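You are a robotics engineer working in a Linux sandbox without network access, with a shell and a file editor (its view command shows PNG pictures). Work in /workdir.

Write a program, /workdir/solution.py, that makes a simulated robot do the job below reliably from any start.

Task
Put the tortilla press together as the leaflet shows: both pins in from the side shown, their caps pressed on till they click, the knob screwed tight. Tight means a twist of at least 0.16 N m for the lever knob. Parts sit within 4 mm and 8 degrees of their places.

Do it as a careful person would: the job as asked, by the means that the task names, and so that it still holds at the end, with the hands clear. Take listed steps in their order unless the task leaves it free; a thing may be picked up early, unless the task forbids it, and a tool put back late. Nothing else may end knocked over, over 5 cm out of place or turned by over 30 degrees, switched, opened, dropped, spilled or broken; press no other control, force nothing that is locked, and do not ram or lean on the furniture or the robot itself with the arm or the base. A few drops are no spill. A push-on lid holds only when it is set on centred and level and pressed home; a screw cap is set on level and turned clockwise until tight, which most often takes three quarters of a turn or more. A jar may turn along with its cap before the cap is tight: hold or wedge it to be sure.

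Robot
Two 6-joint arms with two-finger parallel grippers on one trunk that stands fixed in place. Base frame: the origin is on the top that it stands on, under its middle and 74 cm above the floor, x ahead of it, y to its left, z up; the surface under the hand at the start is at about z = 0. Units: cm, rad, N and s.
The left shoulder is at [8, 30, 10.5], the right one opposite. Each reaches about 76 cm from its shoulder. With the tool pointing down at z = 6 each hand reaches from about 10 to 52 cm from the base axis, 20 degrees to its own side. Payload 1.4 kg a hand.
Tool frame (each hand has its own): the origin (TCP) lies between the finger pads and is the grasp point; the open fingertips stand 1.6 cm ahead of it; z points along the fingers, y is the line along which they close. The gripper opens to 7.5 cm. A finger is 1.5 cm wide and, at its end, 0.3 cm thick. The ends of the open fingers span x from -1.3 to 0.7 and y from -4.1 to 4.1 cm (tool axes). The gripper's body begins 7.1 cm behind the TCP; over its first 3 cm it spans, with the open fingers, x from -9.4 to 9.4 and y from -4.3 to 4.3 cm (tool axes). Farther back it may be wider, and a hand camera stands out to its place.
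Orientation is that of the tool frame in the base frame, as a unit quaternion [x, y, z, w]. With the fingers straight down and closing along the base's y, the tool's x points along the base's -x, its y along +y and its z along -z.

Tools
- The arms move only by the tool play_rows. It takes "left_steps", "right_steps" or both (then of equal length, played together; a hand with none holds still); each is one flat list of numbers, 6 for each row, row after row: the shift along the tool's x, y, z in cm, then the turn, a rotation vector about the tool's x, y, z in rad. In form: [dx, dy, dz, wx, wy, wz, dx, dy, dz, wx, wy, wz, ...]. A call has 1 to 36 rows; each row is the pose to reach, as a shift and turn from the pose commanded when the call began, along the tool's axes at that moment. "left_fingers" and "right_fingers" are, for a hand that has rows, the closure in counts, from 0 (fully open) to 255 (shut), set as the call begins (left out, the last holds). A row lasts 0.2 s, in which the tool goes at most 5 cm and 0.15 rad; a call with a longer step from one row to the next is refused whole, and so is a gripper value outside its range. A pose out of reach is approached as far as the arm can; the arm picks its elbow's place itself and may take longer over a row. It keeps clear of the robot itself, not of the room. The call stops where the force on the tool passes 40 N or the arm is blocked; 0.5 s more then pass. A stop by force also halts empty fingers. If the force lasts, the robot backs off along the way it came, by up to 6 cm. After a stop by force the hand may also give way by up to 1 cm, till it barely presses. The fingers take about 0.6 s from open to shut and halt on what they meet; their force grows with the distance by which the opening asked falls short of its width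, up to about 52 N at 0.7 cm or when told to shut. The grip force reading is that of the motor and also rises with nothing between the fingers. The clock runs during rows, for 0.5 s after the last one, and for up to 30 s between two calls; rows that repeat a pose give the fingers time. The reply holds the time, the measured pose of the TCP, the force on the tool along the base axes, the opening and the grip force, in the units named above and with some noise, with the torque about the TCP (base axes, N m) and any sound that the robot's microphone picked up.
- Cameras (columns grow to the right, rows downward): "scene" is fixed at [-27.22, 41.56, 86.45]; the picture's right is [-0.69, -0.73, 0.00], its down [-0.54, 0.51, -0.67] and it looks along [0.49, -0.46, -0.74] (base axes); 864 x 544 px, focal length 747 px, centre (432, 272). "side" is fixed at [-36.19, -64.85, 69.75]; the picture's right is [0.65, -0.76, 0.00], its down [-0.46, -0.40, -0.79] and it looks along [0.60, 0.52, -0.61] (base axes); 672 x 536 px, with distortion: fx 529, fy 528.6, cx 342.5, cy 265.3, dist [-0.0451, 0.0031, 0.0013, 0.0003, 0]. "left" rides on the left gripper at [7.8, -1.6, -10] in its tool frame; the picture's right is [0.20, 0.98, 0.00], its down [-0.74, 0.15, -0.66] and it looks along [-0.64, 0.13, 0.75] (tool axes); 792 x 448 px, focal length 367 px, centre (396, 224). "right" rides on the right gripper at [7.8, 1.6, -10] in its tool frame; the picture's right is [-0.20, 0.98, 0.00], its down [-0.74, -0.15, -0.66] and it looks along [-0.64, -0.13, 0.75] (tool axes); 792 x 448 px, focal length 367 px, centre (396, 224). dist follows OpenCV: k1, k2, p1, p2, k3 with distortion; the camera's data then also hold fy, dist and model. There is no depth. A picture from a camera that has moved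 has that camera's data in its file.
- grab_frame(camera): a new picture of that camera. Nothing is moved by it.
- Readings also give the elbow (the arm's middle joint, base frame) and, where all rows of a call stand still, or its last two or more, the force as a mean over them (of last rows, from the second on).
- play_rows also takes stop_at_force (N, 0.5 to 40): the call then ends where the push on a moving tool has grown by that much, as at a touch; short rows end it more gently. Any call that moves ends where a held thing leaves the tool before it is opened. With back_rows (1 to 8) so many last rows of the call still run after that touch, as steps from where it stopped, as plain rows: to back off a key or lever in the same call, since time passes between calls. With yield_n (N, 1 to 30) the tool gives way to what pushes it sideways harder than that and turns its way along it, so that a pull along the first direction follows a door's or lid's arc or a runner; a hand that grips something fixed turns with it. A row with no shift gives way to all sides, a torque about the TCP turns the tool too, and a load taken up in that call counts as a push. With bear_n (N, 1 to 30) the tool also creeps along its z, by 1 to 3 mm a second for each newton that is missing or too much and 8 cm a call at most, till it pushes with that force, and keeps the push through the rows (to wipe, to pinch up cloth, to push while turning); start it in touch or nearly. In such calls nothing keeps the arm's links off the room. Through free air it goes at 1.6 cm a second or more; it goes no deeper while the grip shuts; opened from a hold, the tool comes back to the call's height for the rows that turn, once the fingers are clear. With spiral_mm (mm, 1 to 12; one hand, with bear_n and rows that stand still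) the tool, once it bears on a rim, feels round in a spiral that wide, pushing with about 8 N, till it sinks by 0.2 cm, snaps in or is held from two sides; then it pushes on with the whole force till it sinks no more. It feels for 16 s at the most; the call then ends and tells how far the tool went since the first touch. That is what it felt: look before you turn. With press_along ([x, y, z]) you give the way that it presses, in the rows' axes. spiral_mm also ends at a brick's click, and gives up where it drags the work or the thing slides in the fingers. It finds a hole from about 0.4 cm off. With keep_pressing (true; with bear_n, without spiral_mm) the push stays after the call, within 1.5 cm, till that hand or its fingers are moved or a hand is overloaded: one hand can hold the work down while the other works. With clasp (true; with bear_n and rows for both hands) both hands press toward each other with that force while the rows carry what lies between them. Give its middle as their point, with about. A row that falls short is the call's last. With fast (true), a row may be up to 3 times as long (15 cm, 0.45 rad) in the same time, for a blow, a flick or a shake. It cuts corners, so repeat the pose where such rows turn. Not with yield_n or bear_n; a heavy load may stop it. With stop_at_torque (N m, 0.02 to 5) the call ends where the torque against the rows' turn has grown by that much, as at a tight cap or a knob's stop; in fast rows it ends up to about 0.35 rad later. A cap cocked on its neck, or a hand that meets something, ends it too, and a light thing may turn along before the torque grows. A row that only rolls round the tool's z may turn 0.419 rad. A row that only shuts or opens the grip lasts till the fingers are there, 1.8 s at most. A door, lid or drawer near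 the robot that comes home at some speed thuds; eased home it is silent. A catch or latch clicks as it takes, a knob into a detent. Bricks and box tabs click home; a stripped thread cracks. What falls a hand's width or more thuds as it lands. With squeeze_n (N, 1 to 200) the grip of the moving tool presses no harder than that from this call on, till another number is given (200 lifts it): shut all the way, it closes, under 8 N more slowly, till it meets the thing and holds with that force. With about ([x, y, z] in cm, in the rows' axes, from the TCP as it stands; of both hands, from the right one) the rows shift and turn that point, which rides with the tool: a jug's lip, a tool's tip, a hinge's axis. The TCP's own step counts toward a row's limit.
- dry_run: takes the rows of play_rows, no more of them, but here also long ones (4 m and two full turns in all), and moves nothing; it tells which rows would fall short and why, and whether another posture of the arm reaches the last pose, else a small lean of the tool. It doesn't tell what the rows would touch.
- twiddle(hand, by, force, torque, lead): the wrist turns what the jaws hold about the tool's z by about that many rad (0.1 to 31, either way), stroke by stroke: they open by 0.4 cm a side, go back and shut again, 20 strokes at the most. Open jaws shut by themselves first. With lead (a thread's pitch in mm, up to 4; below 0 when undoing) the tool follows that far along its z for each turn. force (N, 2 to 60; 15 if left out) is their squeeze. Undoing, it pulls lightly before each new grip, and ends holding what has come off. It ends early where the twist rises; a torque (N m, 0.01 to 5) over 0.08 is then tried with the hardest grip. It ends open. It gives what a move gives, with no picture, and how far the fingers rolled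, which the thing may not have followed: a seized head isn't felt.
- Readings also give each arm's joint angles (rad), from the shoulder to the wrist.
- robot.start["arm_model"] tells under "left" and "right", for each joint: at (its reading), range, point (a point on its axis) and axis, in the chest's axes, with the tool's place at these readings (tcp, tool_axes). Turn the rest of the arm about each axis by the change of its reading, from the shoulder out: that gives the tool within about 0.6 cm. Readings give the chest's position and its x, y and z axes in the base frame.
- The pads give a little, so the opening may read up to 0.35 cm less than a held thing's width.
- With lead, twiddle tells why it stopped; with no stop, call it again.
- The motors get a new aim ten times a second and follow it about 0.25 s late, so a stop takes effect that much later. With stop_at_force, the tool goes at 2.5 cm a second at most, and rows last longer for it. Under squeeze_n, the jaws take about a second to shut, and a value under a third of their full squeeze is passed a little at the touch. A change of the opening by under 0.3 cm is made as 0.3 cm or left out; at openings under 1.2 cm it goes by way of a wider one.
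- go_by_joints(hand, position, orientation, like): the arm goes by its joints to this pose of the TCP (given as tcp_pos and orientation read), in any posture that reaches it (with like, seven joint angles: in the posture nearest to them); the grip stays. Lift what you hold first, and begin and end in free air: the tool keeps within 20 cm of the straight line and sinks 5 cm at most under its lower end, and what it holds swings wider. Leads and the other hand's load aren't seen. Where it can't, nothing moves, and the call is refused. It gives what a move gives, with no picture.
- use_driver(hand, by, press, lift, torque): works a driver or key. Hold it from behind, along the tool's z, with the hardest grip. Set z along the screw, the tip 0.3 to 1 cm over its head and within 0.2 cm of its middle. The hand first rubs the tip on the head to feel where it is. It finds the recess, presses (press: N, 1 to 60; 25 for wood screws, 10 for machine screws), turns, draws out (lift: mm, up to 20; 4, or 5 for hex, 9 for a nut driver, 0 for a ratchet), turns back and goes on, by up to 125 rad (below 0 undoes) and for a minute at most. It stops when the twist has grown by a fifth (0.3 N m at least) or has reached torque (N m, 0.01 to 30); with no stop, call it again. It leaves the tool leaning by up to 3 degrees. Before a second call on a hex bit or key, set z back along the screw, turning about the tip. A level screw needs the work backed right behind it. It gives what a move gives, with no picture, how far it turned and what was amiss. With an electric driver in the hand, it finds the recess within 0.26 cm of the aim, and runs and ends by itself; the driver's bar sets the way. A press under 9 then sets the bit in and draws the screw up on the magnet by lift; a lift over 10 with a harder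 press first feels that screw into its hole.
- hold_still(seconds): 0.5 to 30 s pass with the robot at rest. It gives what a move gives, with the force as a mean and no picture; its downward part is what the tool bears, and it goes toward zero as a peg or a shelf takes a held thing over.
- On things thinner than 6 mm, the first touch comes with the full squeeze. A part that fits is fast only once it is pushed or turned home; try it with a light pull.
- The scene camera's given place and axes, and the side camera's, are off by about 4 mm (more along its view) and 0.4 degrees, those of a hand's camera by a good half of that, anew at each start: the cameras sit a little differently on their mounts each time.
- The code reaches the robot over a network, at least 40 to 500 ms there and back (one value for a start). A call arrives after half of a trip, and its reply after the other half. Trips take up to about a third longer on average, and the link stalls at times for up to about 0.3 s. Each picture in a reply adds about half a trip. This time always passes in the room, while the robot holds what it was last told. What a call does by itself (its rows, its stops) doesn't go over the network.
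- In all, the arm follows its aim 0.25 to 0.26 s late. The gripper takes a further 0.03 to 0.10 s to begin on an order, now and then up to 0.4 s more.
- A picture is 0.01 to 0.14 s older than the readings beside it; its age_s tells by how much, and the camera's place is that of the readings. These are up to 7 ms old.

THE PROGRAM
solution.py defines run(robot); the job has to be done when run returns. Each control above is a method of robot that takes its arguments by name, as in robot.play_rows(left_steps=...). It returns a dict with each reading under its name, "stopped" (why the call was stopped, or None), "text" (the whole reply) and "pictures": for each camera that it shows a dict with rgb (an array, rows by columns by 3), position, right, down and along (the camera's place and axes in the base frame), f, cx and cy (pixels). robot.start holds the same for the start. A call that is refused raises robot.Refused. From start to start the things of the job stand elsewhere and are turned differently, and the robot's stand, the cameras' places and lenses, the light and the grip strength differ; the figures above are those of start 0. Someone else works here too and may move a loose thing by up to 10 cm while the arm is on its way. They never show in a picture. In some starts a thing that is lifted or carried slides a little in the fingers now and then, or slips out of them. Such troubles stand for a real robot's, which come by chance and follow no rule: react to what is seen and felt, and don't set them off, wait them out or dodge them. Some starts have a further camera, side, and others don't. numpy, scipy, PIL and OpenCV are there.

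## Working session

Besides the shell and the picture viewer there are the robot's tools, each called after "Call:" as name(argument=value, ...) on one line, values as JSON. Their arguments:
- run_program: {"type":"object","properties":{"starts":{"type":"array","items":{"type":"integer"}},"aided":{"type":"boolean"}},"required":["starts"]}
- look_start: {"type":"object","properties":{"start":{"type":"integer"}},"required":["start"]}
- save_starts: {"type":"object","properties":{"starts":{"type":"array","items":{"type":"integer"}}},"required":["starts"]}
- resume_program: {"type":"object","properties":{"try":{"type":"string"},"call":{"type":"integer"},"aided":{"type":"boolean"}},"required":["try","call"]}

Start 0 reads:
time: 0.0
left_tcp_pos: [39.75, 29.67, 10.95]
left_orientation: [0.0, 1.0, -0.002, -0.011]
left_contact_force: [0.3, -0.2, 0.1]
left_torque: [0.03, -0.04, -0.01]
left_finger_gap: 7.5
left_finger_force: 0.1
left_joint angles: [0.007, 0.45, 0.0, 1.337, 1.377, 1.566, 0.005]
left_elbow: [19.49, 29.88, 34.28]
right_tcp_pos: [39.76, -29.69, 11.78]
right_orientation: [-0.009, 1.0, 0.004, -0.017]
right_contact_force: [-0.6, 1.1, 0.8]
right_torque: [0.0, 0.0, 0.0]
right_finger_gap: 7.5
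right_finger_force: 0.0
right_joint angles: [0.007, 0.466, 0.0, 1.285, 1.428, 1.562, -0.01]
right_elbow: [19.91, -29.9, 34.09]
chest position: [-0.01, -0.01, 10.51]
chest axes: [[1.0, 0.0, 0.0], [0.0, 1.0, 0.0], [0.0, 0.0, 1.0]]
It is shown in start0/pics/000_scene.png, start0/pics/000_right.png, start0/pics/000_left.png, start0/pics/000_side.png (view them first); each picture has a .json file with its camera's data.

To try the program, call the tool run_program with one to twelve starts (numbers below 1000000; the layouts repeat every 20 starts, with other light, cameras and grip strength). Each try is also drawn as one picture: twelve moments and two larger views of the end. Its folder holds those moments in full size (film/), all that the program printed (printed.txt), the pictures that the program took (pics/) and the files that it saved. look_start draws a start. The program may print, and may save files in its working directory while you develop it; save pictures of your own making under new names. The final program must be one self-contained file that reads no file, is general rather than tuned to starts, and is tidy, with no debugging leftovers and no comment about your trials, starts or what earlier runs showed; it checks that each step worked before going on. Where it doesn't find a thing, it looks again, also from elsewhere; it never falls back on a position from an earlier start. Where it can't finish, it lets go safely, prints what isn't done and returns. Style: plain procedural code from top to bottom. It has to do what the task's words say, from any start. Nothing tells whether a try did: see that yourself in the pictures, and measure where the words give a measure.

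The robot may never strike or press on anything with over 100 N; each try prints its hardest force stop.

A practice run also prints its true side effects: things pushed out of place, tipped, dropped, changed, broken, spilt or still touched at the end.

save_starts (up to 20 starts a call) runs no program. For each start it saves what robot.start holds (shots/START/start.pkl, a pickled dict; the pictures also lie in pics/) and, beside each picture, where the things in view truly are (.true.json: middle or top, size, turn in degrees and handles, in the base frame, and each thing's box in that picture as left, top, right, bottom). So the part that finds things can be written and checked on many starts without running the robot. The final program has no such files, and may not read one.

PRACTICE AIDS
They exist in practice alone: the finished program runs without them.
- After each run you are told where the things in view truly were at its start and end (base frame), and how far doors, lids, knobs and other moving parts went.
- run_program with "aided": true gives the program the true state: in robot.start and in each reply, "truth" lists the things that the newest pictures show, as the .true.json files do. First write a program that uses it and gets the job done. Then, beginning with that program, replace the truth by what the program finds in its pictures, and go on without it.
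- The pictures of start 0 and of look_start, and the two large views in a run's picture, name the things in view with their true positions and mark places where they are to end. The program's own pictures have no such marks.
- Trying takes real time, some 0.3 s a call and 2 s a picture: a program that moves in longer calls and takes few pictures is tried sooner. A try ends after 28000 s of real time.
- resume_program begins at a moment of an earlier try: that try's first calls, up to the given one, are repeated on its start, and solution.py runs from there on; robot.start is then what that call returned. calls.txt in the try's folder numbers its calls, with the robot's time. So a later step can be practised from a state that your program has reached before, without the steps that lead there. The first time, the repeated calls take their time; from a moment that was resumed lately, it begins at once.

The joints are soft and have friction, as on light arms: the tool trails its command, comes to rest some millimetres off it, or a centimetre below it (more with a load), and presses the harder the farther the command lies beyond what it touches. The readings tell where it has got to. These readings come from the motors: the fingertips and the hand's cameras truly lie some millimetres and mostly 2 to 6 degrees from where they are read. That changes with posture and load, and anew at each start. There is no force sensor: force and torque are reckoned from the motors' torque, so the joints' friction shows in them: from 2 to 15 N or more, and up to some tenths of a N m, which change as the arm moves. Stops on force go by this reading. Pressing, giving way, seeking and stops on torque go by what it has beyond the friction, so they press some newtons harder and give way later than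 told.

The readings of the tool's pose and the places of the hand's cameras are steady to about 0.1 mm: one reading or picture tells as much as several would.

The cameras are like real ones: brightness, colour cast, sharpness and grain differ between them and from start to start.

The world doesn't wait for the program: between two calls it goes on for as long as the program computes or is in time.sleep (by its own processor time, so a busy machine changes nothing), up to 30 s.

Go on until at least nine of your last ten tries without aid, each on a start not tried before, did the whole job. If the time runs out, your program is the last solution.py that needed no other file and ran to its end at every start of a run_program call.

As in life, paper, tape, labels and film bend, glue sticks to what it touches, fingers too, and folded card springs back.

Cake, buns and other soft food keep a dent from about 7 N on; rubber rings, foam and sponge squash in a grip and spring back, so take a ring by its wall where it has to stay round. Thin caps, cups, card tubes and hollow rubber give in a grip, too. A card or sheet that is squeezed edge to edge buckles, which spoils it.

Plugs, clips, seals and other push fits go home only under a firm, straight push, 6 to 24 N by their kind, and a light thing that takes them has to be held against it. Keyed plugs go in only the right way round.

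```bash
cd /workdir && ls -laR . | head -50 && cat start0/pics/*.json && nproc && free -g
```

```text
.:
total 16
drwxr-xr-x  4 agent agent 4096 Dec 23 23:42 .
drwxr-xr-x 22 root  root  4096 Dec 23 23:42 ..
drwxr-xr-x  2 agent agent 4096 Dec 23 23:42 pics
drwxr-xr-x  3 agent agent 4096 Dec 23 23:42 start0

./pics:
total 8
drwxr-xr-x 2 agent agent 4096 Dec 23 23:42 .
drwxr-xr-x 4 agent agent 4096 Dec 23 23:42 ..

./start0:
total 12
drwxr-xr-x 3 agent agent 4096 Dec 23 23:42 .
drwxr-xr-x 4 agent agent 4096 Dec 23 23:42 ..
drwxr-xr-x 2 agent agent 4096 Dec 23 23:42 pics

./start0/pics:
total 1980
drwxr-xr-x 2 agent agent   4096 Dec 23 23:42 .
drwxr-xr-x 3 agent agent   4096 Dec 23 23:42 ..
-rw-r--r-- 1 agent agent    196 Jan  1  1970 000_left.json
-rw-r--r-- 1 agent agent 368717 Jan  1  1970 000_left.png
-rw-r--r-- 1 agent agent    193 Jan  1  1970 000_right.json
-rw-r--r-- 1 agent agent 387096 Jan  1  1970 000_right.png
-rw-r--r-- 1 agent agent    196 Jan  1  1970 000_scene.json
-rw-r--r-- 1 agent agent 707336 Jan  1  1970 000_scene.png
-rw-r--r-- 1 agent agent    274 Jan  1  1970 000_side.json
-rw-r--r-- 1 agent agent 528848 Jan  1  1970 000_side.png
{"position": [32.14, 28.16, 21.23], "right": [-0.2025, 0.9793, -0.0007], "down": [0.7522, 0.1559, 0.6403], "along": [0.6271, 0.1292, -0.7682], "f": 367.0, "cx": 396.0, "cy": 224.0, "age_s": 0.093}{"position": [32.25, -28.17, 22.22], "right": [0.186, 0.9826, 0.0005], "down": [0.763, -0.1447, 0.63], "along": [0.6191, -0.1167, -0.7766], "f": 367.0, "cx": 396.0, "cy": 224.0, "age_s": 0.093}{"position": [-27.22, 41.56, 86.45], "right": [-0.6853, -0.7283, 0.0], "down": [-0.5425, 0.5105, -0.6671], "along": [0.4858, -0.4572, -0.745], "f": 747.3, "cx": 432.0, "cy": 272.0, "age_s": 0.073}{"position": [-36.19, -64.85, 69.75], "right":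 [0.6535, -0.7569, 0.0], "down": [-0.462, -0.3989, -0.7921], "along": [0.5996, 0.5177, -0.6104], "f": 529.0, "cx": 342.5, "cy": 265.3, "fy": 528.6, "dist": [-0.0451, 0.0031, 0.0013, 0.0003, 0], "model": "radial", "age_s": 0.081}2
               total        used        free      shared  buff/cache   available
Mem:               3           0           3           0           0           3
Swap:              0           0           0
```

View /workdir/start0/pics/000_scene.png

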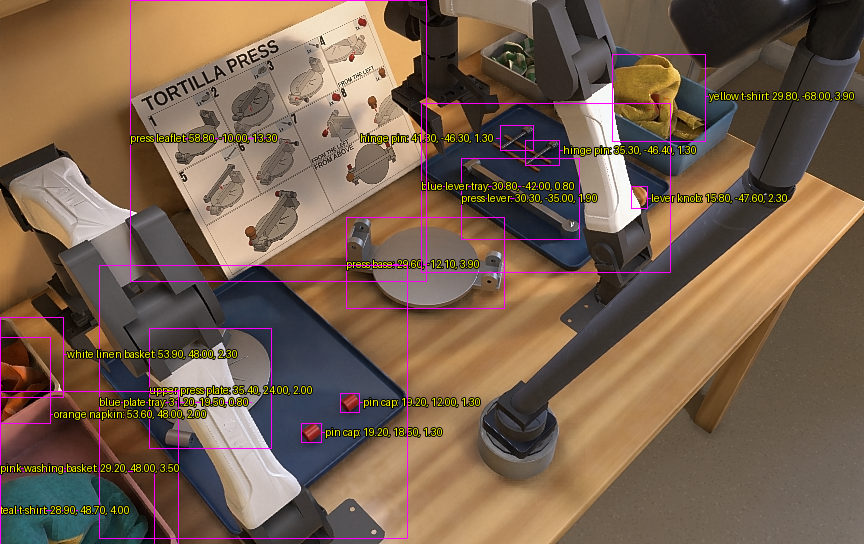

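View /workdir/start0/pics/000_right.png

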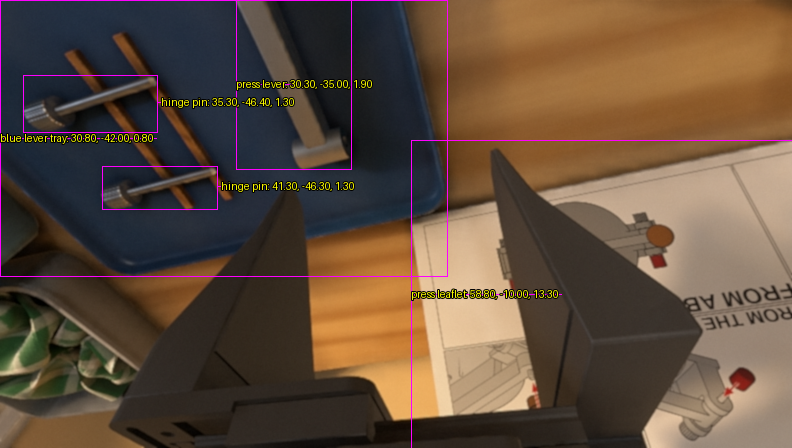

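View /workdir/start0/pics/000_left.png

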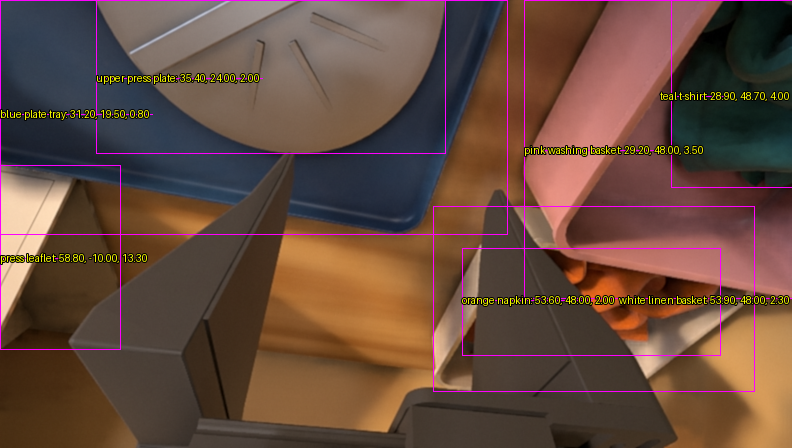

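View /workdir/start0/pics/000_side.png

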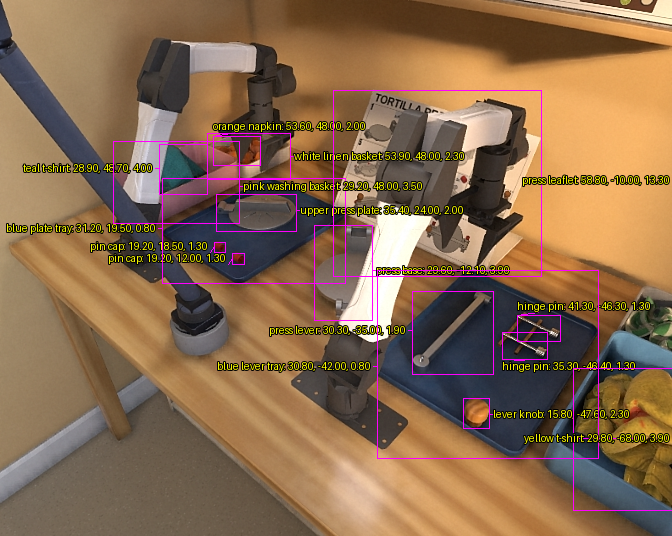

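Call:
save_starts(starts=[0,1,2,3,4,5,6,7,8,9,10,11,12,13,14,15,16,17,18,19])

```text
shots/0: start.pkl, pics/000_scene.true.json, pics/000_right.true.json, pics/000_left.true.json, pics/000_side.true.json
shots/1: start.pkl, pics/000_scene.true.json, pics/000_right.true.json, pics/000_left.true.json, pics/000_side.true.json
shots/2: start.pkl, pics/000_scene.true.json, pics/000_right.true.json, pics/000_left.true.json, pics/000_side.true.json
shots/3: start.pkl, pics/000_scene.true.json, pics/000_right.true.json, pics/000_left.true.json, pics/000_side.true.json
shots/4: start.pkl, pics/000_scene.true.json, pics/000_right.true.json, pics/000_left.true.json, pics/000_side.true.json
shots/5: start.pkl, pics/000_scene.true.json, pics/000_right.true.json, pics/000_left.true.json, pics/000_side.true.json
shots/6: start.pkl, pics/000_scene.true.json, pics/000_right.true.json, pics/000_left.true.json, pics/000_side.true.json
shots/7: start.pkl, pics/000_scene.true.json, pics/000_right.true.json, pics/000_left.true.json, pics/000_side.true.json
shots/8: start.pkl, pics/000_scene.true.json, pics/000_right.true.json, pics/000_left.true.json, pics/000_side.true.json
shots/9: start.pkl, pics/000_scene.true.json, pics/000_right.true.json, pics/000_left.true.json, pics/000_side.true.json
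shots/10: start.pkl, pics/000_scene.true.json, pics/000_right.true.json, pics/000_left.true.json, pics/000_side.true.json
shots/11: start.pkl, pics/000_scene.true.json, pics/000_right.true.json, pics/000_left.true.json, pics/000_side.true.json
shots/12: start.pkl, pics/000_scene.true.json, pics/000_right.true.json, pics/000_left.true.json, pics/000_side.true.json
shots/13: start.pkl, pics/000_scene.true.json, pics/000_right.true.json, pics/000_left.true.json, pics/000_side.true.json
shots/14: start.pkl, pics/000_scene.true.json, pics/000_right.true.json, pics/000_left.true.json, pics/000_side.true.json
shots/15: start.pkl, pics/000_scene.true.json, pics/000_right.true.json, pics/000_left.true.json, pics/000_side.true.json
shots/16: start.pkl, pics/000_scene.true.json, pics/000_right.true.json, pics/000_left.true.json, pics/000_side.true.json
shots/17: start.pkl, pics/000_scene.true.json, pics/000_right.true.json, pics/000_left.true.json, pics/000_side.true.json
shots/18: start.pkl, pics/000_scene.true.json, pics/000_right.true.json, pics/000_left.true.json, pics/000_side.true.json
shots/19: start.pkl, pics/000_scene.true.json, pics/000_right.true.json, pics/000_left.true.json, pics/000_side.true.json
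```

```bash
cd /workdir && ls -la shots/0 shots/0/pics; cat shots/0/pics/000_scene.true.json; echo; python3 -c "
import pickle,pprint
s=pickle.load(open('shots/0/start.pkl','rb'))
for k,v in s.items():
    if k=='pictures':
        for c,p in v.items(): print(c,{a:(b if a!='rgb' else b.shape) for a,b in p.items()})
    else: print(k,':',v)
"; python3 -V; pip list 2>/dev/null
```

```text
shots/0:
total 4532
drwxr-xr-x  3 agent agent    4096 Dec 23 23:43 .
drwxr-xr-x 22 agent agent    4096 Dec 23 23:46 ..
drwxr-xr-x  2 agent agent    4096 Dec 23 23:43 pics
-rw-r--r--  1 agent agent 4624689 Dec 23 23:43 start.pkl

shots/0/pics:
total 2036
drwxr-xr-x 2 agent agent   4096 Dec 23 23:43 .
drwxr-xr-x 3 agent agent   4096 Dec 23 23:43 ..
-rw-r--r-- 1 agent agent    196 Jan  1  1970 000_left.json
-rw-r--r-- 1 agent agent 383197 Jan  1  1970 000_left.png
-rw-r--r-- 1 agent agent   2834 Jan  1  1970 000_left.true.json
-rw-r--r-- 1 agent agent    193 Jan  1  1970 000_right.json
-rw-r--r-- 1 agent agent 403300 Jan  1  1970 000_right.png
-rw-r--r-- 1 agent agent   2781 Jan  1  1970 000_right.true.json
-rw-r--r-- 1 agent agent    196 Jan  1  1970 000_scene.json
-rw-r--r-- 1 agent agent 710020 Jan  1  1970 000_scene.png
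-rw-r--r-- 1 agent agent   3094 Jan  1  1970 000_scene.true.json
-rw-r--r-- 1 agent agent    274 Jan  1  1970 000_side.json
-rw-r--r-- 1 agent agent 537290 Jan  1  1970 000_side.png
-rw-r--r-- 1 agent agent   3107 Jan  1  1970 000_side.true.json
{"time_s": 0.0, "things": [{"name": "press base", "centre": [29.6, -12.1, 3.9], "size": [16.5, 23.8, 7.8], "yaw": -55.0, "tilt": 0, "foot_top_z": [0.0, 7.8], "box": [346, 217, 504, 308]}, {"name": "upper press plate", "centre": [35.4, 24.0, 2.0], "size": [16.5, 19.4, 3.3], "yaw": -144.0, "tilt": 0, "foot_top_z": [0.4, 3.7], "box": [149, 328, 271, 448]}, {"name": "press lever", "centre": [30.3, -35.0, 1.9], "size": [3.1, 24.5, 2.9], "yaw": -90.0, "tilt": 0, "foot_top_z": [0.4, 3.3], "box": [461, 158, 579, 239]}, {"name": "hinge pin", "centre": [35.3, -46.4, 1.3], "size": [1.7, 1.7, 8.1], "yaw": -101.0, "tilt": 90, "foot_top_z": [0.4, 2.2], "box": [525, 140, 559, 165]}, {"name": "hinge pin", "centre": [41.3, -46.3, 1.3], "size": [1.7, 1.7, 8.1], "yaw": -101.0, "tilt": 90, "foot_top_z": [0.4, 2.2], "box": [500, 125, 533, 150]}, {"name": "lever knob", "centre": [15.8, -47.6, 2.3], "size": [3.6, 3.6, 3.8], "yaw": 31.0, "tilt": 0, "foot_top_z": [0.4, 4.2], "box": [631, 186, 647, 208]}, {"name": "pin cap", "centre": [19.2, 18.5, 1.3], "size": [1.7, 1.7, 1.9], "yaw": 171.0, "tilt": 90, "foot_top_z": [0.4, 2.1], "box": [301, 423, 321, 442]}, {"name": "pin cap", "centre": [19.2, 12.0, 1.3], "size": [1.7, 1.7, 1.9], "yaw": 171.0, "tilt": 90, "foot_top_z": [0.4, 2.1], "box": [340, 393, 359, 412]}, {"name": "blue plate tray", "centre": [31.2, 19.5, 0.8], "size": [28.0, 35.0, 1.6], "yaw": -90.0, "tilt": 0, "foot_top_z": [0.0, 1.6], "box": [99, 265, 407, 538]}, {"name": "blue lever tray", "centre": [30.8, -42.0, 0.8], "size": [28.0, 35.0, 1.6],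 "yaw": -90.0, "tilt": 0, "foot_top_z": [0.0, 1.6], "box": [421, 103, 670, 272]}, {"name": "teal t-shirt", "centre": [28.9, 48.7, 4.0], "corners": [[20.5, 51.7, 1.3], [18.8, 41.3, 1.0], [39.6, 48.8, 1.3], [36.0, 56.6, 2.7]], "top_z": 12.5, "own_corners": [[29.1, 40.9, 0.5], [28.9, 47.4, 0.5], [38.0, 53.5, 0.5], [21.0, 42.9, 0.5]], "lies_open": 0.18, "neck": [30.5, 56.0, 1.6], "box": [0, 471, 154, 544]}, {"name": "pink washing basket", "centre": [29.2, 48.0, 3.5], "size": [18.6, 28.4, 7.0], "yaw": -90.0, "tilt": 0, "foot_top_z": [0.0, 7.0], "box": [0, 391, 178, 544]}, {"name": "orange napkin", "centre": [53.6, 48.0, 2.0], "corners": [[46.2, 56.3, 1.2], [48.0, 40.0, 0.5], [59.9, 39.5, 1.4], [62.5, 56.1, 2.2]], "top_z": 5.8, "own_corners": [[45.4, 53.6, 0.5], [48.0, 40.0, 0.5], [59.2, 39.1, 2.7], [62.5, 56.1, 2.2]], "lies_open": 0.31, "box": [0, 337, 50, 423]}, {"name": "white linen basket", "centre": [53.9, 48.0, 2.3], "size": [18.6, 18.0, 4.5], "yaw": -90.0, "tilt": 0, "foot_top_z": [0.0, 4.5], "box": [0, 317, 63, 397]}, {"name": "press leaflet", "centre": [58.8, -10.0, 13.3], "size": [42.0, 19.3, 26.5], "yaw": -90.0, "tilt": 0, "foot_top_z": [0.0, 26.5], "box": [130, 0, 426, 281]}, {"name": "yellow t-shirt", "centre": [29.8, -68.0, 3.9], "corners": [[19.6, -75.7, 1.1], [36.8, -72.3, 1.3], [39.9, -63.3, 1.3], [23.5, -60.6, 1.0]], "top_z": 11.8, "own_corners": [[29.1, -72.9, 0.6], [30.8, -68.4, 0.5], [37.9, -62.7, 0.5], [19.2, -69.7, 0.5]], "lies_open": 0.18, "neck": [28.8, -63.8, 1.1], "box": [612, 54, 705, 141]}]}
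stopped : None
text : time: 0.0
left_tcp_pos: [39.75, 29.67, 10.95]
left_orientation: [0.0, 1.0, -0.002, -0.011]
left_contact_force: [0.3, -0.2, 0.1]
left_torque: [0.03, -0.04, -0.01]
left_finger_gap: 7.5
left_finger_force: 0.1
left_joint angles: [0.007, 0.45, 0.0, 1.337, 1.377, 1.566, 0.005]
left_elbow: [19.49, 29.88, 34.28]
right_tcp_pos: [39.76, -29.69, 11.78]
right_orientation: [-0.009, 1.0, 0.004, -0.017]
right_contact_force: [-0.6, 1.1, 0.8]
right_torque: [0.0, 0.0, 0.0]
right_finger_gap: 7.5
right_finger_force: 0.0
right_joint angles: [0.007, 0.466, 0.0, 1.285, 1.428, 1.562, -0.01]
right_elbow: [19.91, -29.9, 34.09]
chest position: [-0.01, -0.01, 10.51]
chest axes: [[1.0, 0.0, 0.0], [0.0, 1.0, 0.0], [0.0, 0.0, 1.0]]
time : 0.0
left_tcp_pos : [39.75, 29.67, 10.95]
left_orientation : [0.0, 1.0, -0.002, -0.011]
left_contact_force : [0.3, -0.2, 0.1]
left_torque : [0.03, -0.04, -0.01]
left_finger_gap : 7.5
left_finger_force : 0.1
left_joint angles : [0.007, 0.45, 0.0, 1.337, 1.377, 1.566, 0.005]
left_elbow : [19.49, 29.88, 34.28]
right_tcp_pos : [39.76, -29.69, 11.78]
right_orientation : [-0.009, 1.0, 0.004, -0.017]
right_contact_force : [-0.6, 1.1, 0.8]
right_torque : [0.0, 0.0, 0.0]
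right_finger_gap : 7.5
right_finger_force : 0.0
right_joint angles : [0.007, 0.466, 0.0, 1.285, 1.428, 1.562, -0.01]
right_elbow : [19.91, -29.9, 34.09]
chest position : [-0.01, -0.01, 10.51]
chest axes : [[1.0, 0.0, 0.0], [0.0, 1.0, 0.0], [0.0, 0.0, 1.0]]
scene {'position': array([-27.22,  41.56,  86.45]), 'right': array([-0.6853, -0.7283,  0.    ]), 'down': array([-0.5425,  0.5105, -0.6671]), 'along': array([ 0.4858, -0.4572, -0.745 ]), 'f': 747.3, 'cx': 432.0, 'cy': 272.0, 'age_s': 0.073, 'rgb': (544, 864, 3)}
right {'position': array([ 32.25, -28.17,  22.22]), 'right': array([1.860e-01, 9.826e-01, 5.000e-04]), 'down': array([ 0.763 , -0.1447,  0.63  ]), 'along': array([ 0.6191, -0.1167, -0.7766]), 'f': 367.0, 'cx': 396.0, 'cy': 224.0, 'age_s': 0.093, 'rgb': (448, 792, 3)}
left {'position': array([32.14, 28.16, 21.23]), 'right': array([-2.025e-01,  9.793e-01, -7.000e-04]), 'down': array([0.7522, 0.1559, 0.6403]), 'along': array([ 0.6271,  0.1292, -0.7682]), 'f': 367.0, 'cx': 396.0, 'cy': 224.0, 'age_s': 0.093, 'rgb': (448, 792, 3)}
side {'position': array([-36.19, -64.85,  69.75]), 'right': array([ 0.6535, -0.7569,  0.    ]), 'down': array([-0.462 , -0.3989, -0.7921]), 'along': array([ 0.5996,  0.5177, -0.6104]), 'f': 529.0, 'cx': 342.5, 'cy': 265.3, 'fy': 528.6, 'dist': array([-0.0451,  0.0031,  0.0013,  0.0003,  0.    ]), 'model': 'radial', 'age_s': 0.081, 'rgb': (536, 672, 3)}
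arm_model : {'left': {'at': [0.00698, 0.4496, 0.0, 1.33727, 1.37689, 1.56626, 0.00611], 'range': [[-2.58309, 3.01942], [-1.53589, 2.05949], [0.0, 0.0], [0.03491, 3.05433], [-1.53589, 1.53589], [0.03491, 3.10669], [-2.05949, 2.05949]], 'point': [[6.0, 30.0, -4.09], [8.0, 29.98, 0.0], [8.0, 29.98, 0.0], [19.47, 29.9, 23.78], [44.69, 29.73, 24.39], [48.47, 29.71, 16.9], [44.45, 29.72, 13.46]], 'axis': [[0.0, 0.0, -1.0], [0.0069, 1.0, 0.0], [0.0, 0.0, 0.0], [0.0069, 1.0, 0.0], [0.0069, 1.0, 0.0], [0.9997, -0.0069, -0.0222], [0.0222, 0.0043, 0.9997]], 'slides': [False, False, False, False, False, False, False], 'tcp': [39.76, 29.67, 0.46], 'tool_axes': [[-0.9998, 0.0009, 0.0222], [0.0008, 1.0, -0.0044], [-0.0222, -0.0043, -0.9997]]}, 'right': {'at': [0.00698, 0.46565, 0.0, 1.28386, 1.42768, 1.56294, -0.01012], 'range': [[-2.58309, 3.01942], [-1.53589, 2.05949], [0.0, 0.0], [0.03491, 3.05433], [-1.53589, 1.53589], [0.03491, 3.10669], [-2.05949, 2.05949]], 'point': [[6.0, -30.0, -4.09], [8.0, -29.98, 0.0], [8.0, -29.98, 0.0], [19.85, -29.9, 23.59], [45.03, -29.72, 25.14], [48.71, -29.7, 17.61], [44.64, -29.7, 14.22]], 'axis': [[0.0, 0.0, 1.0], [-0.007, 1.0, 0.0], [0.0, 0.0, 0.0], [-0.007, 1.0, 0.0], [-0.007, 1.0, 0.0], [-0.9993, -0.007, 0.0355], [-0.0355, 0.0077, -0.9993]], 'slides': [False, False, False, False, False, False, False], 'tcp': [39.78, -29.68, 1.29], 'tool_axes': [[-0.9992, -0.0171, 0.0354], [-0.0168, 0.9998, 0.0083], [-0.0355, 0.0077, -0.9993]]}}
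Python 3.13.15
```

```bash
cd /workdir && python3 -c "
import numpy,scipy,cv2,PIL;print(numpy.__version__,scipy.__version__,cv2.__version__,PIL.__version__)
import json,glob,pickle
for i in range(20):
    s=pickle.load(open(f'shots/{i}/start.pkl','rb'))
    print('START',i,list(s['pictures']), s['left_tcp_pos'],s['right_tcp_pos'], s['pictures']['scene']['position'],s['pictures']['scene']['f'],s['pictures']['scene']['rgb'].shape,s['pictures']['left']['f'],s['pictures']['left']['rgb'].shape)
    seen=set()
    for f in sorted(glob.glob(f'shots/{i}/pics/*.true.json')):
        for t in json.load(open(f))['things']:
            k=(t['name'],tuple(t['centre']))
            if k in seen: continue
            seen.add(k)
    d={}
    for f in sorted(glob.glob(f'shots/{i}/pics/*.true.json')):
        for t in json.load(open(f))['things']:
            d[(t['name'],tuple(t['centre']))]=t
    for k in sorted(d):
        t=d[k]
        if any(w in t['name'] for w in ['press','pin ','hinge','knob','tray']):
            print('   ',t['name'],t['centre'],t.get('size'),t.get('yaw'),t.get('tilt'))
"; python3 -c "import matplotlib" ; python3 -c "import torch"; python3 -c "import mujoco"; which gcc
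```

```text
2.3.5 1.16.1 4.12.0 12.3.0
START 0 ['scene', 'right', 'left', 'side'] [39.75, 29.67, 10.95] [39.76, -29.69, 11.78] [-27.22  41.56  86.45] 747.3 (544, 864, 3) 367.0 (448, 792, 3)
    blue lever tray [30.8, -42.0, 0.8] [28.0, 35.0, 1.6] -90.0 0
    blue plate tray [31.2, 19.5, 0.8] [28.0, 35.0, 1.6] -90.0 0
    hinge pin [35.3, -46.4, 1.3] [1.7, 1.7, 8.1] -101.0 90
    hinge pin [41.3, -46.3, 1.3] [1.7, 1.7, 8.1] -101.0 90
    lever knob [15.8, -47.6, 2.3] [3.6, 3.6, 3.8] 31.0 0
    pin cap [19.2, 12.0, 1.3] [1.7, 1.7, 1.9] 171.0 90
    pin cap [19.2, 18.5, 1.3] [1.7, 1.7, 1.9] 171.0 90
    press base [29.6, -12.1, 3.9] [16.5, 23.8, 7.8] -55.0 0
    press leaflet [58.8, -10.0, 13.3] [42.0, 19.3, 26.5] -90.0 0
    press lever [30.3, -35.0, 1.9] [3.1, 24.5, 2.9] -90.0 0
    upper press plate [35.4, 24.0, 2.0] [16.5, 19.4, 3.3] -144.0 0
START 1 ['scene', 'right', 'left', 'side'] [39.29, 29.65, 11.12] [39.7, -29.67, 11.89] [-17.04  59.3   83.78] 605.6 (544, 864, 3) 367.0 (448, 792, 3)
    blue lever tray [35.0, -20.2, 0.8] [28.0, 35.0, 1.6] -93.0 0
    blue plate tray [34.4, 40.2, 0.8] [28.0, 35.0, 1.6] -85.0 0
    hinge pin [39.3, -24.9, 1.3] [1.7, 1.7, 8.1] -104.0 90
    hinge pin [45.3, -25.2, 1.3] [1.7, 1.7, 8.1] -104.0 90
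    lever knob [20.3, -28.1, 2.3] [3.6, 3.6, 3.8] -108.0 0
    pin cap [22.6, 38.0, 1.3] [1.7, 1.7, 1.9] 178.0 90
    pin cap [23.2, 31.6, 1.3] [1.7, 1.7, 1.9] 178.0 90
    press base [26.8, 8.5, 3.9] [16.5, 23.8, 7.8] 87.0 0
    press leaflet [63.8, 10.0, 13.3] [42.0, 19.3, 26.5] -90.0 0
    press lever [34.9, -13.2, 1.9] [3.1, 24.5, 2.9] -93.0 0
    upper press plate [37.1, 36.6, 2.0] [16.5, 19.4, 3.3] 36.0 0
START 2 ['scene', 'right', 'left', 'side'] [39.7, 29.67, 10.95] [39.72, -29.69, 11.8] [ -3.09 -60.08  83.44] 573.9 (544, 864, 3) 367.0 (448, 792, 3)
    blue lever tray [35.5, -31.0, 0.8] [28.0, 35.0, 1.6] -88.0 0
    blue plate tray [34.6, 29.9, 0.8] [28.0, 35.0, 1.6] -87.0 0
    hinge pin [40.2, -35.3, 1.3] [1.7, 1.7, 8.1] -100.0 90
    hinge pin [46.2, -35.1, 1.3] [1.7, 1.7, 8.1] -100.0 90
    lever knob [21.7, -42.8, 2.3] [3.6, 3.6, 3.8] 47.0 0
    pin cap [22.7, 28.2, 1.3] [1.7, 1.7, 1.9] 175.0 90
    pin cap [23.1, 21.7, 1.3] [1.7, 1.7, 1.9] 175.0 90
    press base [24.9, 1.1, 3.9] [16.5, 23.8, 7.8] -76.0 0
    press lever [34.8, -24.0, 1.9] [3.1, 24.5, 2.9] -88.0 0
    upper press plate [38.1, 29.5, 2.0] [16.5, 19.4, 3.3] -138.0 0
START 3 ['scene', 'right', 'left', 'side'] [39.68, 29.65, 11.05] [39.74, -29.66, 11.85] [-18.47 -64.6   65.98] 712.7 (544, 864, 3) 367.0 (448, 792, 3)
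    blue lever tray [35.5, -29.9, 0.8] [28.0, 35.0, 1.6] -87.0 0
    blue plate tray [36.2, 29.5, 0.8] [28.0, 35.0, 1.6] -90.0 0
    hinge pin [40.2, -34.1, 1.3] [1.7, 1.7, 8.1] -99.0 90
    hinge pin [46.2, -33.8, 1.3] [1.7, 1.7, 8.1] -99.0 90
    lever knob [23.8, -36.6, 2.3] [3.6, 3.6, 3.8] 94.0 0
    pin cap [24.2, 22.0, 1.3] [1.7, 1.7, 1.9] 172.0 90
    pin cap [24.2, 28.5, 1.3] [1.7, 1.7, 1.9] 172.0 90
    press base [24.2, -0.5, 3.9] [16.5, 23.8, 7.8] -77.0 0
    press lever [34.6, -23.0, 1.9] [3.1, 24.5, 2.9] -87.0 0
    upper press plate [40.3, 31.5, 2.0] [16.5, 19.4, 3.3] -90.0 0
START 4 ['scene', 'right', 'left', 'side'] [39.8, 29.67, 10.96] [39.81, -29.65, 11.79] [-21.89  38.55  81.11] 721.9 (544, 864, 3) 367.0 (448, 792, 3)
    blue lever tray [30.1, -39.6, 0.8] [28.0, 35.0, 1.6] -90.0 0
    blue plate tray [31.2, 19.5, 0.8] [28.0, 35.0, 1.6] -90.0 0
    hinge pin [34.6, -44.0, 1.3] [1.7, 1.7, 8.1] -101.0 90
    hinge pin [40.6, -43.9, 1.3] [1.7, 1.7, 8.1] -101.0 90
    lever knob [15.6, -49.5, 2.3] [3.6, 3.6, 3.8] -53.0 0
    pin cap [19.2, 12.0, 1.3] [1.7, 1.7, 1.9] 172.0 90
    pin cap [19.2, 18.5, 1.3] [1.7, 1.7, 1.9] 172.0 90
    press base [21.2, -10.7, 3.9] [16.5, 23.8, 7.8] 74.0 0
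    press leaflet [58.8, -10.0, 13.3] [42.0, 19.3, 26.5] -90.0 0
    press lever [29.5, -32.6, 1.9] [3.1, 24.5, 2.9] -90.0 0
    upper press plate [35.3, 21.5, 2.0] [16.5, 19.4, 3.3] -90.0 0
START 5 ['scene', 'right', 'left', 'side'] [39.64, 29.68, 11.33] [39.47, -29.72, 12.18] [-9.33 -1.48 62.86] 326.0 (544, 864, 3) 367.0 (448, 792, 3)
    blue lever tray [36.2, -34.5, 0.8] [28.0, 35.0, 1.6] -90.0 0
    blue plate tray [36.2, 24.5, 0.8] [28.0, 35.0, 1.6] -90.0 0
    hinge pin [40.7, -39.0, 1.3] [1.7, 1.7, 8.1] -102.0 90
    hinge pin [46.7, -39.0, 1.3] [1.7, 1.7, 8.1] -102.0 90
    lever knob [21.1, -42.5, 2.3] [3.6, 3.6, 3.8] 31.0 0
    pin cap [24.2, 17.0, 1.3] [1.7, 1.7, 1.9] 172.0 90
    pin cap [24.2, 23.5, 1.3] [1.7, 1.7, 1.9] 172.0 90
    press base [29.4, -4.6, 3.9] [16.5, 23.8, 7.8] -75.0 0
    press leaflet [63.8, -5.0, 13.3] [42.0, 19.3, 26.5] -90.0 0
    press lever [35.7, -27.5, 1.9] [3.1, 24.5, 2.9] -90.0 0
    upper press plate [41.4, 21.5, 2.0] [16.5, 19.4, 3.3] 14.0 0
START 6 ['scene', 'right', 'left', 'side'] [39.73, 29.68, 11.0] [39.73, -29.7, 11.84] [-21.5  -45.3   74.75] 747.3 (544, 864, 3) 367.0 (448, 792, 3)
    blue lever tray [35.1, -20.1, 0.8] [28.0, 35.0, 1.6] -91.0 0
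    blue plate tray [35.4, 39.1, 0.8] [28.0, 35.0, 1.6] -91.0 0
    hinge pin [39.6, -24.6, 1.3] [1.7, 1.7, 8.1] -102.0 90
    hinge pin [45.6, -24.6, 1.3] [1.7, 1.7, 8.1] -102.0 90
    lever knob [24.5, -27.1, 2.3] [3.6, 3.6, 3.8] -104.0 0
    pin cap [23.3, 31.6, 1.3] [1.7, 1.7, 1.9] 172.0 90
    pin cap [23.3, 38.1, 1.3] [1.7, 1.7, 1.9] 172.0 90
    press base [32.2, 8.6, 3.9] [16.5, 23.8, 7.8] -73.0 0
    press leaflet [63.8, 10.0, 13.3] [42.0, 19.3, 26.5] -90.0 0
    press lever [34.7, -13.1, 1.9] [3.1, 24.5, 2.9] -91.0 0
    upper press plate [39.7, 34.8, 2.0] [16.5, 19.4, 3.3] -34.0 0
START 7 ['scene', 'right', 'left', 'side'] [39.77, 29.64, 11.01] [39.74, -29.71, 11.82] [-60.42 -84.85 134.34] 747.3 (544, 864, 3) 367.0 (448, 792, 3)
    blue lever tray [36.2, -29.5, 0.8] [28.0, 35.0, 1.6] -90.0 0
    blue plate tray [36.2, 29.5, 0.8] [28.0, 35.0, 1.6] -90.0 0
    hinge pin [40.7, -34.0, 1.3] [1.7, 1.7, 8.1] -102.0 90
    hinge pin [46.7, -34.0, 1.3] [1.7, 1.7, 8.1] -102.0 90
    lever knob [23.7, -34.5, 2.3] [3.6, 3.6, 3.8] 18.0 0
    pin cap [24.2, 22.0, 1.3] [1.7, 1.7, 1.9] 172.0 90
    pin cap [24.2, 28.5, 1.3] [1.7, 1.7, 1.9] 172.0 90
    press base [33.3, 1.0, 3.9] [16.5, 23.8, 7.8] -117.0 0
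    press lever [35.7, -22.5, 1.9] [3.1, 24.5, 2.9] -90.0 0
    upper press plate [40.5, 30.1, 2.0] [16.5, 19.4, 3.3] -158.0 0
START 8 ['scene', 'right', 'left', 'side'] [39.5, 29.66, 11.26] [39.78, -29.68, 11.72] [ -7.56 -67.45  79.65] 590.4 (544, 864, 3) 367.0 (448, 792, 3)
    blue lever tray [35.5, -36.4, 0.8] [28.0, 35.0, 1.6] -90.0 0
    blue plate tray [36.2, 24.5, 0.8] [28.0, 35.0, 1.6] -90.0 0
    hinge pin [40.0, -40.9, 1.3] [1.7, 1.7, 8.1] -102.0 90
    hinge pin [46.0, -40.9, 1.3] [1.7, 1.7, 8.1] -102.0 90
    lever knob [20.2, -47.3, 2.3] [3.6, 3.6, 3.8] -85.0 0
    pin cap [24.2, 17.0, 1.3] [1.7, 1.7, 1.9] 171.0 90
    pin cap [24.2, 23.5, 1.3] [1.7, 1.7, 1.9] 171.0 90
    press base [22.0, -7.3, 3.9] [16.5, 23.8, 7.8] -114.0 0
    press leaflet [63.9, -6.3, 13.3] [42.0, 19.3, 26.5] -90.0 0
    press lever [35.1, -29.4, 1.9] [3.1, 24.5, 2.9] -90.0 0
    upper press plate [44.0, 28.4, 2.0] [16.5, 19.4, 3.3] -9.0 0
START 9 ['scene', 'right', 'left', 'side'] [39.65, 29.66, 11.02] [39.83, -29.72, 11.81] [-10.74 -48.    91.32] 660.8 (544, 864, 3) 367.0 (448, 792, 3)
    blue lever tray [34.4, -35.6, 0.8] [28.0, 35.0, 1.6] -93.0 0
    blue plate tray [36.2, 24.5, 0.8] [28.0, 35.0, 1.6] -90.0 0
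    hinge pin [38.7, -40.3, 1.3] [1.7, 1.7, 8.1] -105.0 90
    hinge pin [44.7, -40.6, 1.3] [1.7, 1.7, 8.1] -105.0 90
    lever knob [20.7, -41.7, 2.3] [3.6, 3.6, 3.8] -42.0 0
    pin cap [24.2, 17.0, 1.3] [1.7, 1.7, 1.9] 172.0 90
    pin cap [24.2, 23.5, 1.3] [1.7, 1.7, 1.9] 172.0 90
    press base [41.1, -5.2, 3.9] [16.5, 23.8, 7.8] -19.0 0
    press leaflet [63.8, -5.0, 13.3] [42.0, 19.3, 26.5] -90.0 0
    press lever [34.3, -28.6, 1.9] [3.1, 24.5, 2.9] -93.0 0
    upper press plate [41.1, 21.1, 2.0] [16.5, 19.4, 3.3] 109.0 0
START 10 ['scene', 'right', 'left', 'side'] [39.67, 29.71, 10.98] [39.78, -29.66, 11.76] [-23.94 -47.25  70.82] 747.3 (544, 864, 3) 367.0 (448, 792, 3)
    blue lever tray [35.0, -20.7, 0.8] [28.0, 35.0, 1.6] -92.0 0
    blue plate tray [36.2, 39.5, 0.8] [28.0, 35.0, 1.6] -90.0 0
    hinge pin [39.4, -25.3, 1.3] [1.7, 1.7, 8.1] -104.0 90
    hinge pin [45.4, -25.5, 1.3] [1.7, 1.7, 8.1] -104.0 90
    lever knob [22.3, -24.1, 2.3] [3.6, 3.6, 3.8] 175.0 0
    pin cap [24.2, 32.0, 1.3] [1.7, 1.7, 1.9] 172.0 90
    pin cap [24.2, 38.5, 1.3] [1.7, 1.7, 1.9] 172.0 90
    press base [28.7, 7.3, 3.9] [16.5, 23.8, 7.8] 78.0 0
    press leaflet [63.8, 10.0, 13.3] [42.0, 19.3, 26.5] -90.0 0
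    press lever [34.8, -13.7, 1.9] [3.1, 24.5, 2.9] -92.0 0
    upper press plate [41.2, 36.6, 2.0] [16.5, 19.4, 3.3] 1.0 0
START 11 ['scene', 'right', 'left', 'side'] [39.43, 29.7, 11.14] [39.79, -29.7, 11.8] [-16.04  36.02  88.99] 678.3 (544, 864, 3) 367.0 (448, 792, 3)
    blue lever tray [29.9, -41.0, 0.8] [28.0, 35.0, 1.6] -90.0 0
    blue plate tray [31.2, 19.5, 0.8] [28.0, 35.0, 1.6] -90.0 0
    hinge pin [34.5, -45.4, 1.3] [1.7, 1.7, 8.1] -101.0 90
    hinge pin [40.5, -45.3, 1.3] [1.7, 1.7, 8.1] -101.0 90
    lever knob [14.5, -50.1, 2.3] [3.6, 3.6, 3.8] -45.0 0
    pin cap [19.2, 12.0, 1.3] [1.7, 1.7, 1.9] 172.0 90
    pin cap [19.2, 18.5, 1.3] [1.7, 1.7, 1.9] 172.0 90
    press base [20.4, -8.5, 3.9] [16.5, 23.8, 7.8] -77.0 0
    press leaflet [58.8, -10.0, 13.3] [42.0, 19.3, 26.5] -90.0 0
    press lever [29.4, -34.0, 1.9] [3.1, 24.5, 2.9] -90.0 0
    upper press plate [33.7, 20.0, 2.0] [16.5, 19.4, 3.3] 16.0 0
START 12 ['scene', 'right', 'left', 'side'] [39.52, 29.65, 10.45] [39.85, -29.67, 11.99] [-25.38 -88.87  82.01] 747.3 (544, 864, 3) 367.0 (448, 792, 3)
    blue lever tray [34.2, -21.2, 0.8] [28.0, 35.0, 1.6] -95.0 0
    blue plate tray [36.2, 39.5, 0.8] [28.0, 35.0, 1.6] -90.0 0
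    hinge pin [38.3, -26.0, 1.3] [1.7, 1.7, 8.1] -107.0 90
    hinge pin [44.2, -26.5, 1.3] [1.7, 1.7, 8.1] -107.0 90
    lever knob [19.2, -28.3, 2.3] [3.6, 3.6, 3.8] -132.0 0
    pin cap [24.2, 32.0, 1.3] [1.7, 1.7, 1.9] 171.0 90
    pin cap [24.2, 38.5, 1.3] [1.7, 1.7, 1.9] 171.0 90
    press base [33.6, 9.3, 3.9] [16.5, 23.8, 7.8] -113.0 0
    press leaflet [63.8, 10.0, 13.3] [42.0, 19.3, 26.5] -90.0 0
    press lever [34.3, -14.2, 1.9] [3.1, 24.5, 2.9] -95.0 0
    upper press plate [40.4, 42.8, 2.0] [16.5, 19.4, 3.3] 111.0 0
START 13 ['scene', 'right', 'left', 'side'] [39.67, 29.69, 11.03] [18.74, -62.91, 11.79] [-16.26  44.38  82.05] 619.2 (544, 864, 3) 367.0 (448, 792, 3)
    blue lever tray [31.0, -39.8, 0.8] [28.0, 35.0, 1.6] -89.0 0
    blue plate tray [31.2, 19.5, 0.8] [28.0, 35.0, 1.6] -90.0 0
    hinge pin [35.5, -44.2, 1.3] [1.7, 1.7, 8.1] -101.0 90
    hinge pin [41.5, -44.1, 1.3] [1.7, 1.7, 8.1] -101.0 90
    lever knob [21.6, -46.6, 2.3] [3.6, 3.6, 3.8] -41.0 0
    pin cap [19.2, 12.0, 1.3] [1.7, 1.7, 1.9] 172.0 90
    pin cap [19.2, 18.5, 1.3] [1.7, 1.7, 1.9] 172.0 90
    press base [25.2, -10.3, 3.9] [16.5, 23.8, 7.8] -59.0 0
    press lever [30.4, -32.8, 1.9] [3.1, 24.5, 2.9] -89.0 0
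    upper press plate [36.1, 16.1, 2.0] [16.5, 19.4, 3.3] -80.0 0
START 14 ['scene', 'right', 'left', 'side'] [39.91, 29.68, 10.95] [39.48, -29.68, 12.0] [ -3.19 -69.89 122.79] 747.3 (544, 864, 3) 367.0 (448, 792, 3)
    blue lever tray [34.9, -31.9, 0.8] [28.0, 35.0, 1.6] -92.0 0
    blue plate tray [36.2, 29.5, 0.8] [28.0, 35.0, 1.6] -90.0 0
    hinge pin [39.2, -36.5, 1.3] [1.7, 1.7, 8.1] -104.0 90
    hinge pin [45.2, -36.8, 1.3] [1.7, 1.7, 8.1] -104.0 90
    lever knob [23.4, -41.5, 2.3] [3.6, 3.6, 3.8] 88.0 0
    pin cap [24.2, 22.0, 1.3] [1.7, 1.7, 1.9] 171.0 90
    pin cap [24.2, 28.5, 1.3] [1.7, 1.7, 1.9] 171.0 90
    press base [28.4, -0.8, 3.9] [16.5, 23.8, 7.8] 77.0 0
    press lever [34.8, -24.8, 1.9] [3.1, 24.5, 2.9] -92.0 0
    upper press plate [39.4, 33.1, 2.0] [16.5, 19.4, 3.3] 0.0 0
START 15 ['scene', 'right', 'left', 'side'] [39.59, 29.69, 11.01] [39.75, -29.7, 11.81] [-25.5  -52.18  63.93] 747.3 (544, 864, 3) 367.0 (448, 792, 3)
    blue lever tray [35.2, -20.8, 0.8] [28.0, 35.0, 1.6] -90.0 0
    blue plate tray [36.2, 39.5, 0.8] [28.0, 35.0, 1.6] -90.0 0
    hinge pin [39.7, -25.3, 1.3] [1.7, 1.7, 8.1] -102.0 90
    hinge pin [45.7, -25.3, 1.3] [1.7, 1.7, 8.1] -102.0 90
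    lever knob [23.0, -25.0, 2.3] [3.6, 3.6, 3.8] 127.0 0
    pin cap [24.2, 32.0, 1.3] [1.7, 1.7, 1.9] 172.0 90
    pin cap [24.2, 38.5, 1.3] [1.7, 1.7, 1.9] 172.0 90
    press base [37.6, 8.5, 3.9] [16.5, 23.8, 7.8] 74.0 0
    press leaflet [63.8, 10.0, 13.3] [42.0, 19.3, 26.5] -90.0 0
    press lever [34.8, -13.8, 1.9] [3.1, 24.5, 2.9] -90.0 0
    upper press plate [39.9, 42.1, 2.0] [16.5, 19.4, 3.3] 178.0 0
START 16 ['scene', 'right', 'left', 'side'] [39.73, 29.64, 10.94] [39.89, -29.74, 11.75] [-31.65 -46.31  71.  ] 747.3 (544, 864, 3) 367.0 (448, 792, 3)
    blue lever tray [34.8, -25.0, 0.8] [28.0, 35.0, 1.6] -92.0 0
    blue plate tray [36.2, 34.5, 0.8] [28.0, 35.0, 1.6] -90.0 0
    hinge pin [39.2, -29.6, 1.3] [1.7, 1.7, 8.1] -104.0 90
    hinge pin [45.2, -29.9, 1.3] [1.7, 1.7, 8.1] -104.0 90
    lever knob [21.2, -28.2, 2.3] [3.6, 3.6, 3.8] -125.0 0
    pin cap [24.2, 27.0, 1.3] [1.7, 1.7, 1.9] 171.0 90
    pin cap [24.2, 33.5, 1.3] [1.7, 1.7, 1.9] 171.0 90
    press base [23.7, 4.6, 3.9] [16.5, 23.8, 7.8] 6.0 0
    press leaflet [63.8, 5.0, 13.3] [42.0, 19.3, 26.5] -90.0 0
    press lever [34.7, -18.0, 1.9] [3.1, 24.5, 2.9] -92.0 0
    upper press plate [39.6, 39.3, 2.0] [16.5, 19.4, 3.3] 61.0 0
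START 17 ['scene', 'right', 'left', 'side'] [39.73, 29.66, 10.95] [39.72, -29.67, 11.73] [-14.76  55.61  85.47] 697.8 (544, 864, 3) 367.0 (448, 792, 3)
    blue lever tray [36.2, -24.5, 0.8] [28.0, 35.0, 1.6] -90.0 0
    blue plate tray [35.9, 34.4, 0.8] [28.0, 35.0, 1.6] -90.0 0
    hinge pin [40.7, -29.0, 1.3] [1.7, 1.7, 8.1] -102.0 90
    hinge pin [46.7, -29.0, 1.3] [1.7, 1.7, 8.1] -102.0 90
    lever knob [27.2, -29.5, 2.3] [3.6, 3.6, 3.8] -90.0 0
    pin cap [23.9, 26.7, 1.3] [1.7, 1.7, 1.9] 172.0 90
    pin cap [23.9, 33.2, 1.3] [1.7, 1.7, 1.9] 172.0 90
    press base [25.0, 4.7, 3.9] [16.5, 23.8, 7.8] -111.0 0
    press leaflet [63.8, 5.0, 13.3] [42.0, 19.3, 26.5] -90.0 0
    press lever [35.7, -17.5, 1.9] [3.1, 24.5, 2.9] -90.0 0
    upper press plate [39.9, 36.4, 2.0] [16.5, 19.4, 3.3] -90.0 0
START 18 ['scene', 'right', 'left', 'side'] [39.69, 29.64, 11.0] [39.65, -29.65, 11.86] [ -3.11  -7.14 102.47] 720.3 (544, 864, 3) 367.0 (448, 792, 3)
    blue lever tray [35.7, -24.6, 0.8] [28.0, 35.0, 1.6] -88.0 0
    blue plate tray [36.2, 34.4, 0.8] [28.0, 35.0, 1.6] -90.0 0
    hinge pin [40.3, -28.9, 1.3] [1.7, 1.7, 8.1] -100.0 90
    hinge pin [46.3, -28.7, 1.3] [1.7, 1.7, 8.1] -100.0 90
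    lever knob [20.2, -32.6, 2.3] [3.6, 3.6, 3.8] -55.0 0
    pin cap [24.2, 26.9, 1.3] [1.7, 1.7, 1.9] 173.0 90
    pin cap [24.2, 33.4, 1.3] [1.7, 1.7, 1.9] 173.0 90
    press base [38.4, 5.4, 3.9] [16.5, 23.8, 7.8] -89.0 0
    press leaflet [63.8, 5.0, 13.3] [42.0, 19.3, 26.5] -90.0 0
    press lever [35.0, -17.6, 1.9] [3.1, 24.5, 2.9] -88.0 0
    upper press plate [39.2, 29.1, 2.0] [16.5, 19.4, 3.3] 98.0 0
START 19 ['scene', 'right', 'left', 'side'] [39.39, 29.73, 11.1] [39.74, -29.66, 11.83] [-54.47 -88.92 135.28] 747.3 (544, 864, 3) 367.0 (448, 792, 3)
    blue lever tray [35.4, -30.5, 0.8] [28.0, 35.0, 1.6] -88.0 0
    blue plate tray [36.2, 29.5, 0.8] [28.0, 35.0, 1.6] -90.0 0
    hinge pin [40.1, -34.8, 1.3] [1.7, 1.7, 8.1] -100.0 90
    hinge pin [46.1, -34.6, 1.3] [1.7, 1.7, 8.1] -99.0 90
    lever knob [19.9, -36.4, 2.3] [3.6, 3.6, 3.8] 82.0 0
    pin cap [24.2, 22.0, 1.3] [1.7, 1.7, 1.9] 172.0 90
    pin cap [24.2, 28.5, 1.3] [1.7, 1.7, 1.9] 172.0 90
    press base [37.6, -0.1, 3.9] [16.5, 23.8, 7.8] -56.0 0
    press lever [34.8, -23.5, 1.9] [3.1, 24.5, 2.9] -88.0 0
    upper press plate [40.3, 31.5, 2.0] [16.5, 19.4, 3.3] -90.0 0Traceback (most recent call last):
  File "<string>", line 1, in <module>
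    import matplotlib
ModuleNotFoundError: No module named 'matplotlib'
Traceback (most recent call last):
  File "<string>", line 1, in <module>
    import torch
ModuleNotFoundError: No module named 'torch'
which: no gcc in (/usr/local/sbin:/usr/local/bin:/usr/sbin:/usr/bin:/sbin:/bin)
```

```bash
cd /workdir && mkdir -p tmp && python3 -c "
from PIL import Image
for g in range(5):
    W=Image.new('RGB',(1800,1200))
    for k in range(4):
        im=Image.open(f'shots/{g*4+k}/pics/000_scene.png')
        W.paste(im,((k%2)*900,(k//2)*600))
    W.save(f'tmp/sc{g}.png')
im=Image.open('shots/0/pics/000_scene.png').crop((120,0,440,290)).resize((1600,1450),Image.LANCZOS).save('tmp/leaf.png')
"
```

```text
(no output)
```

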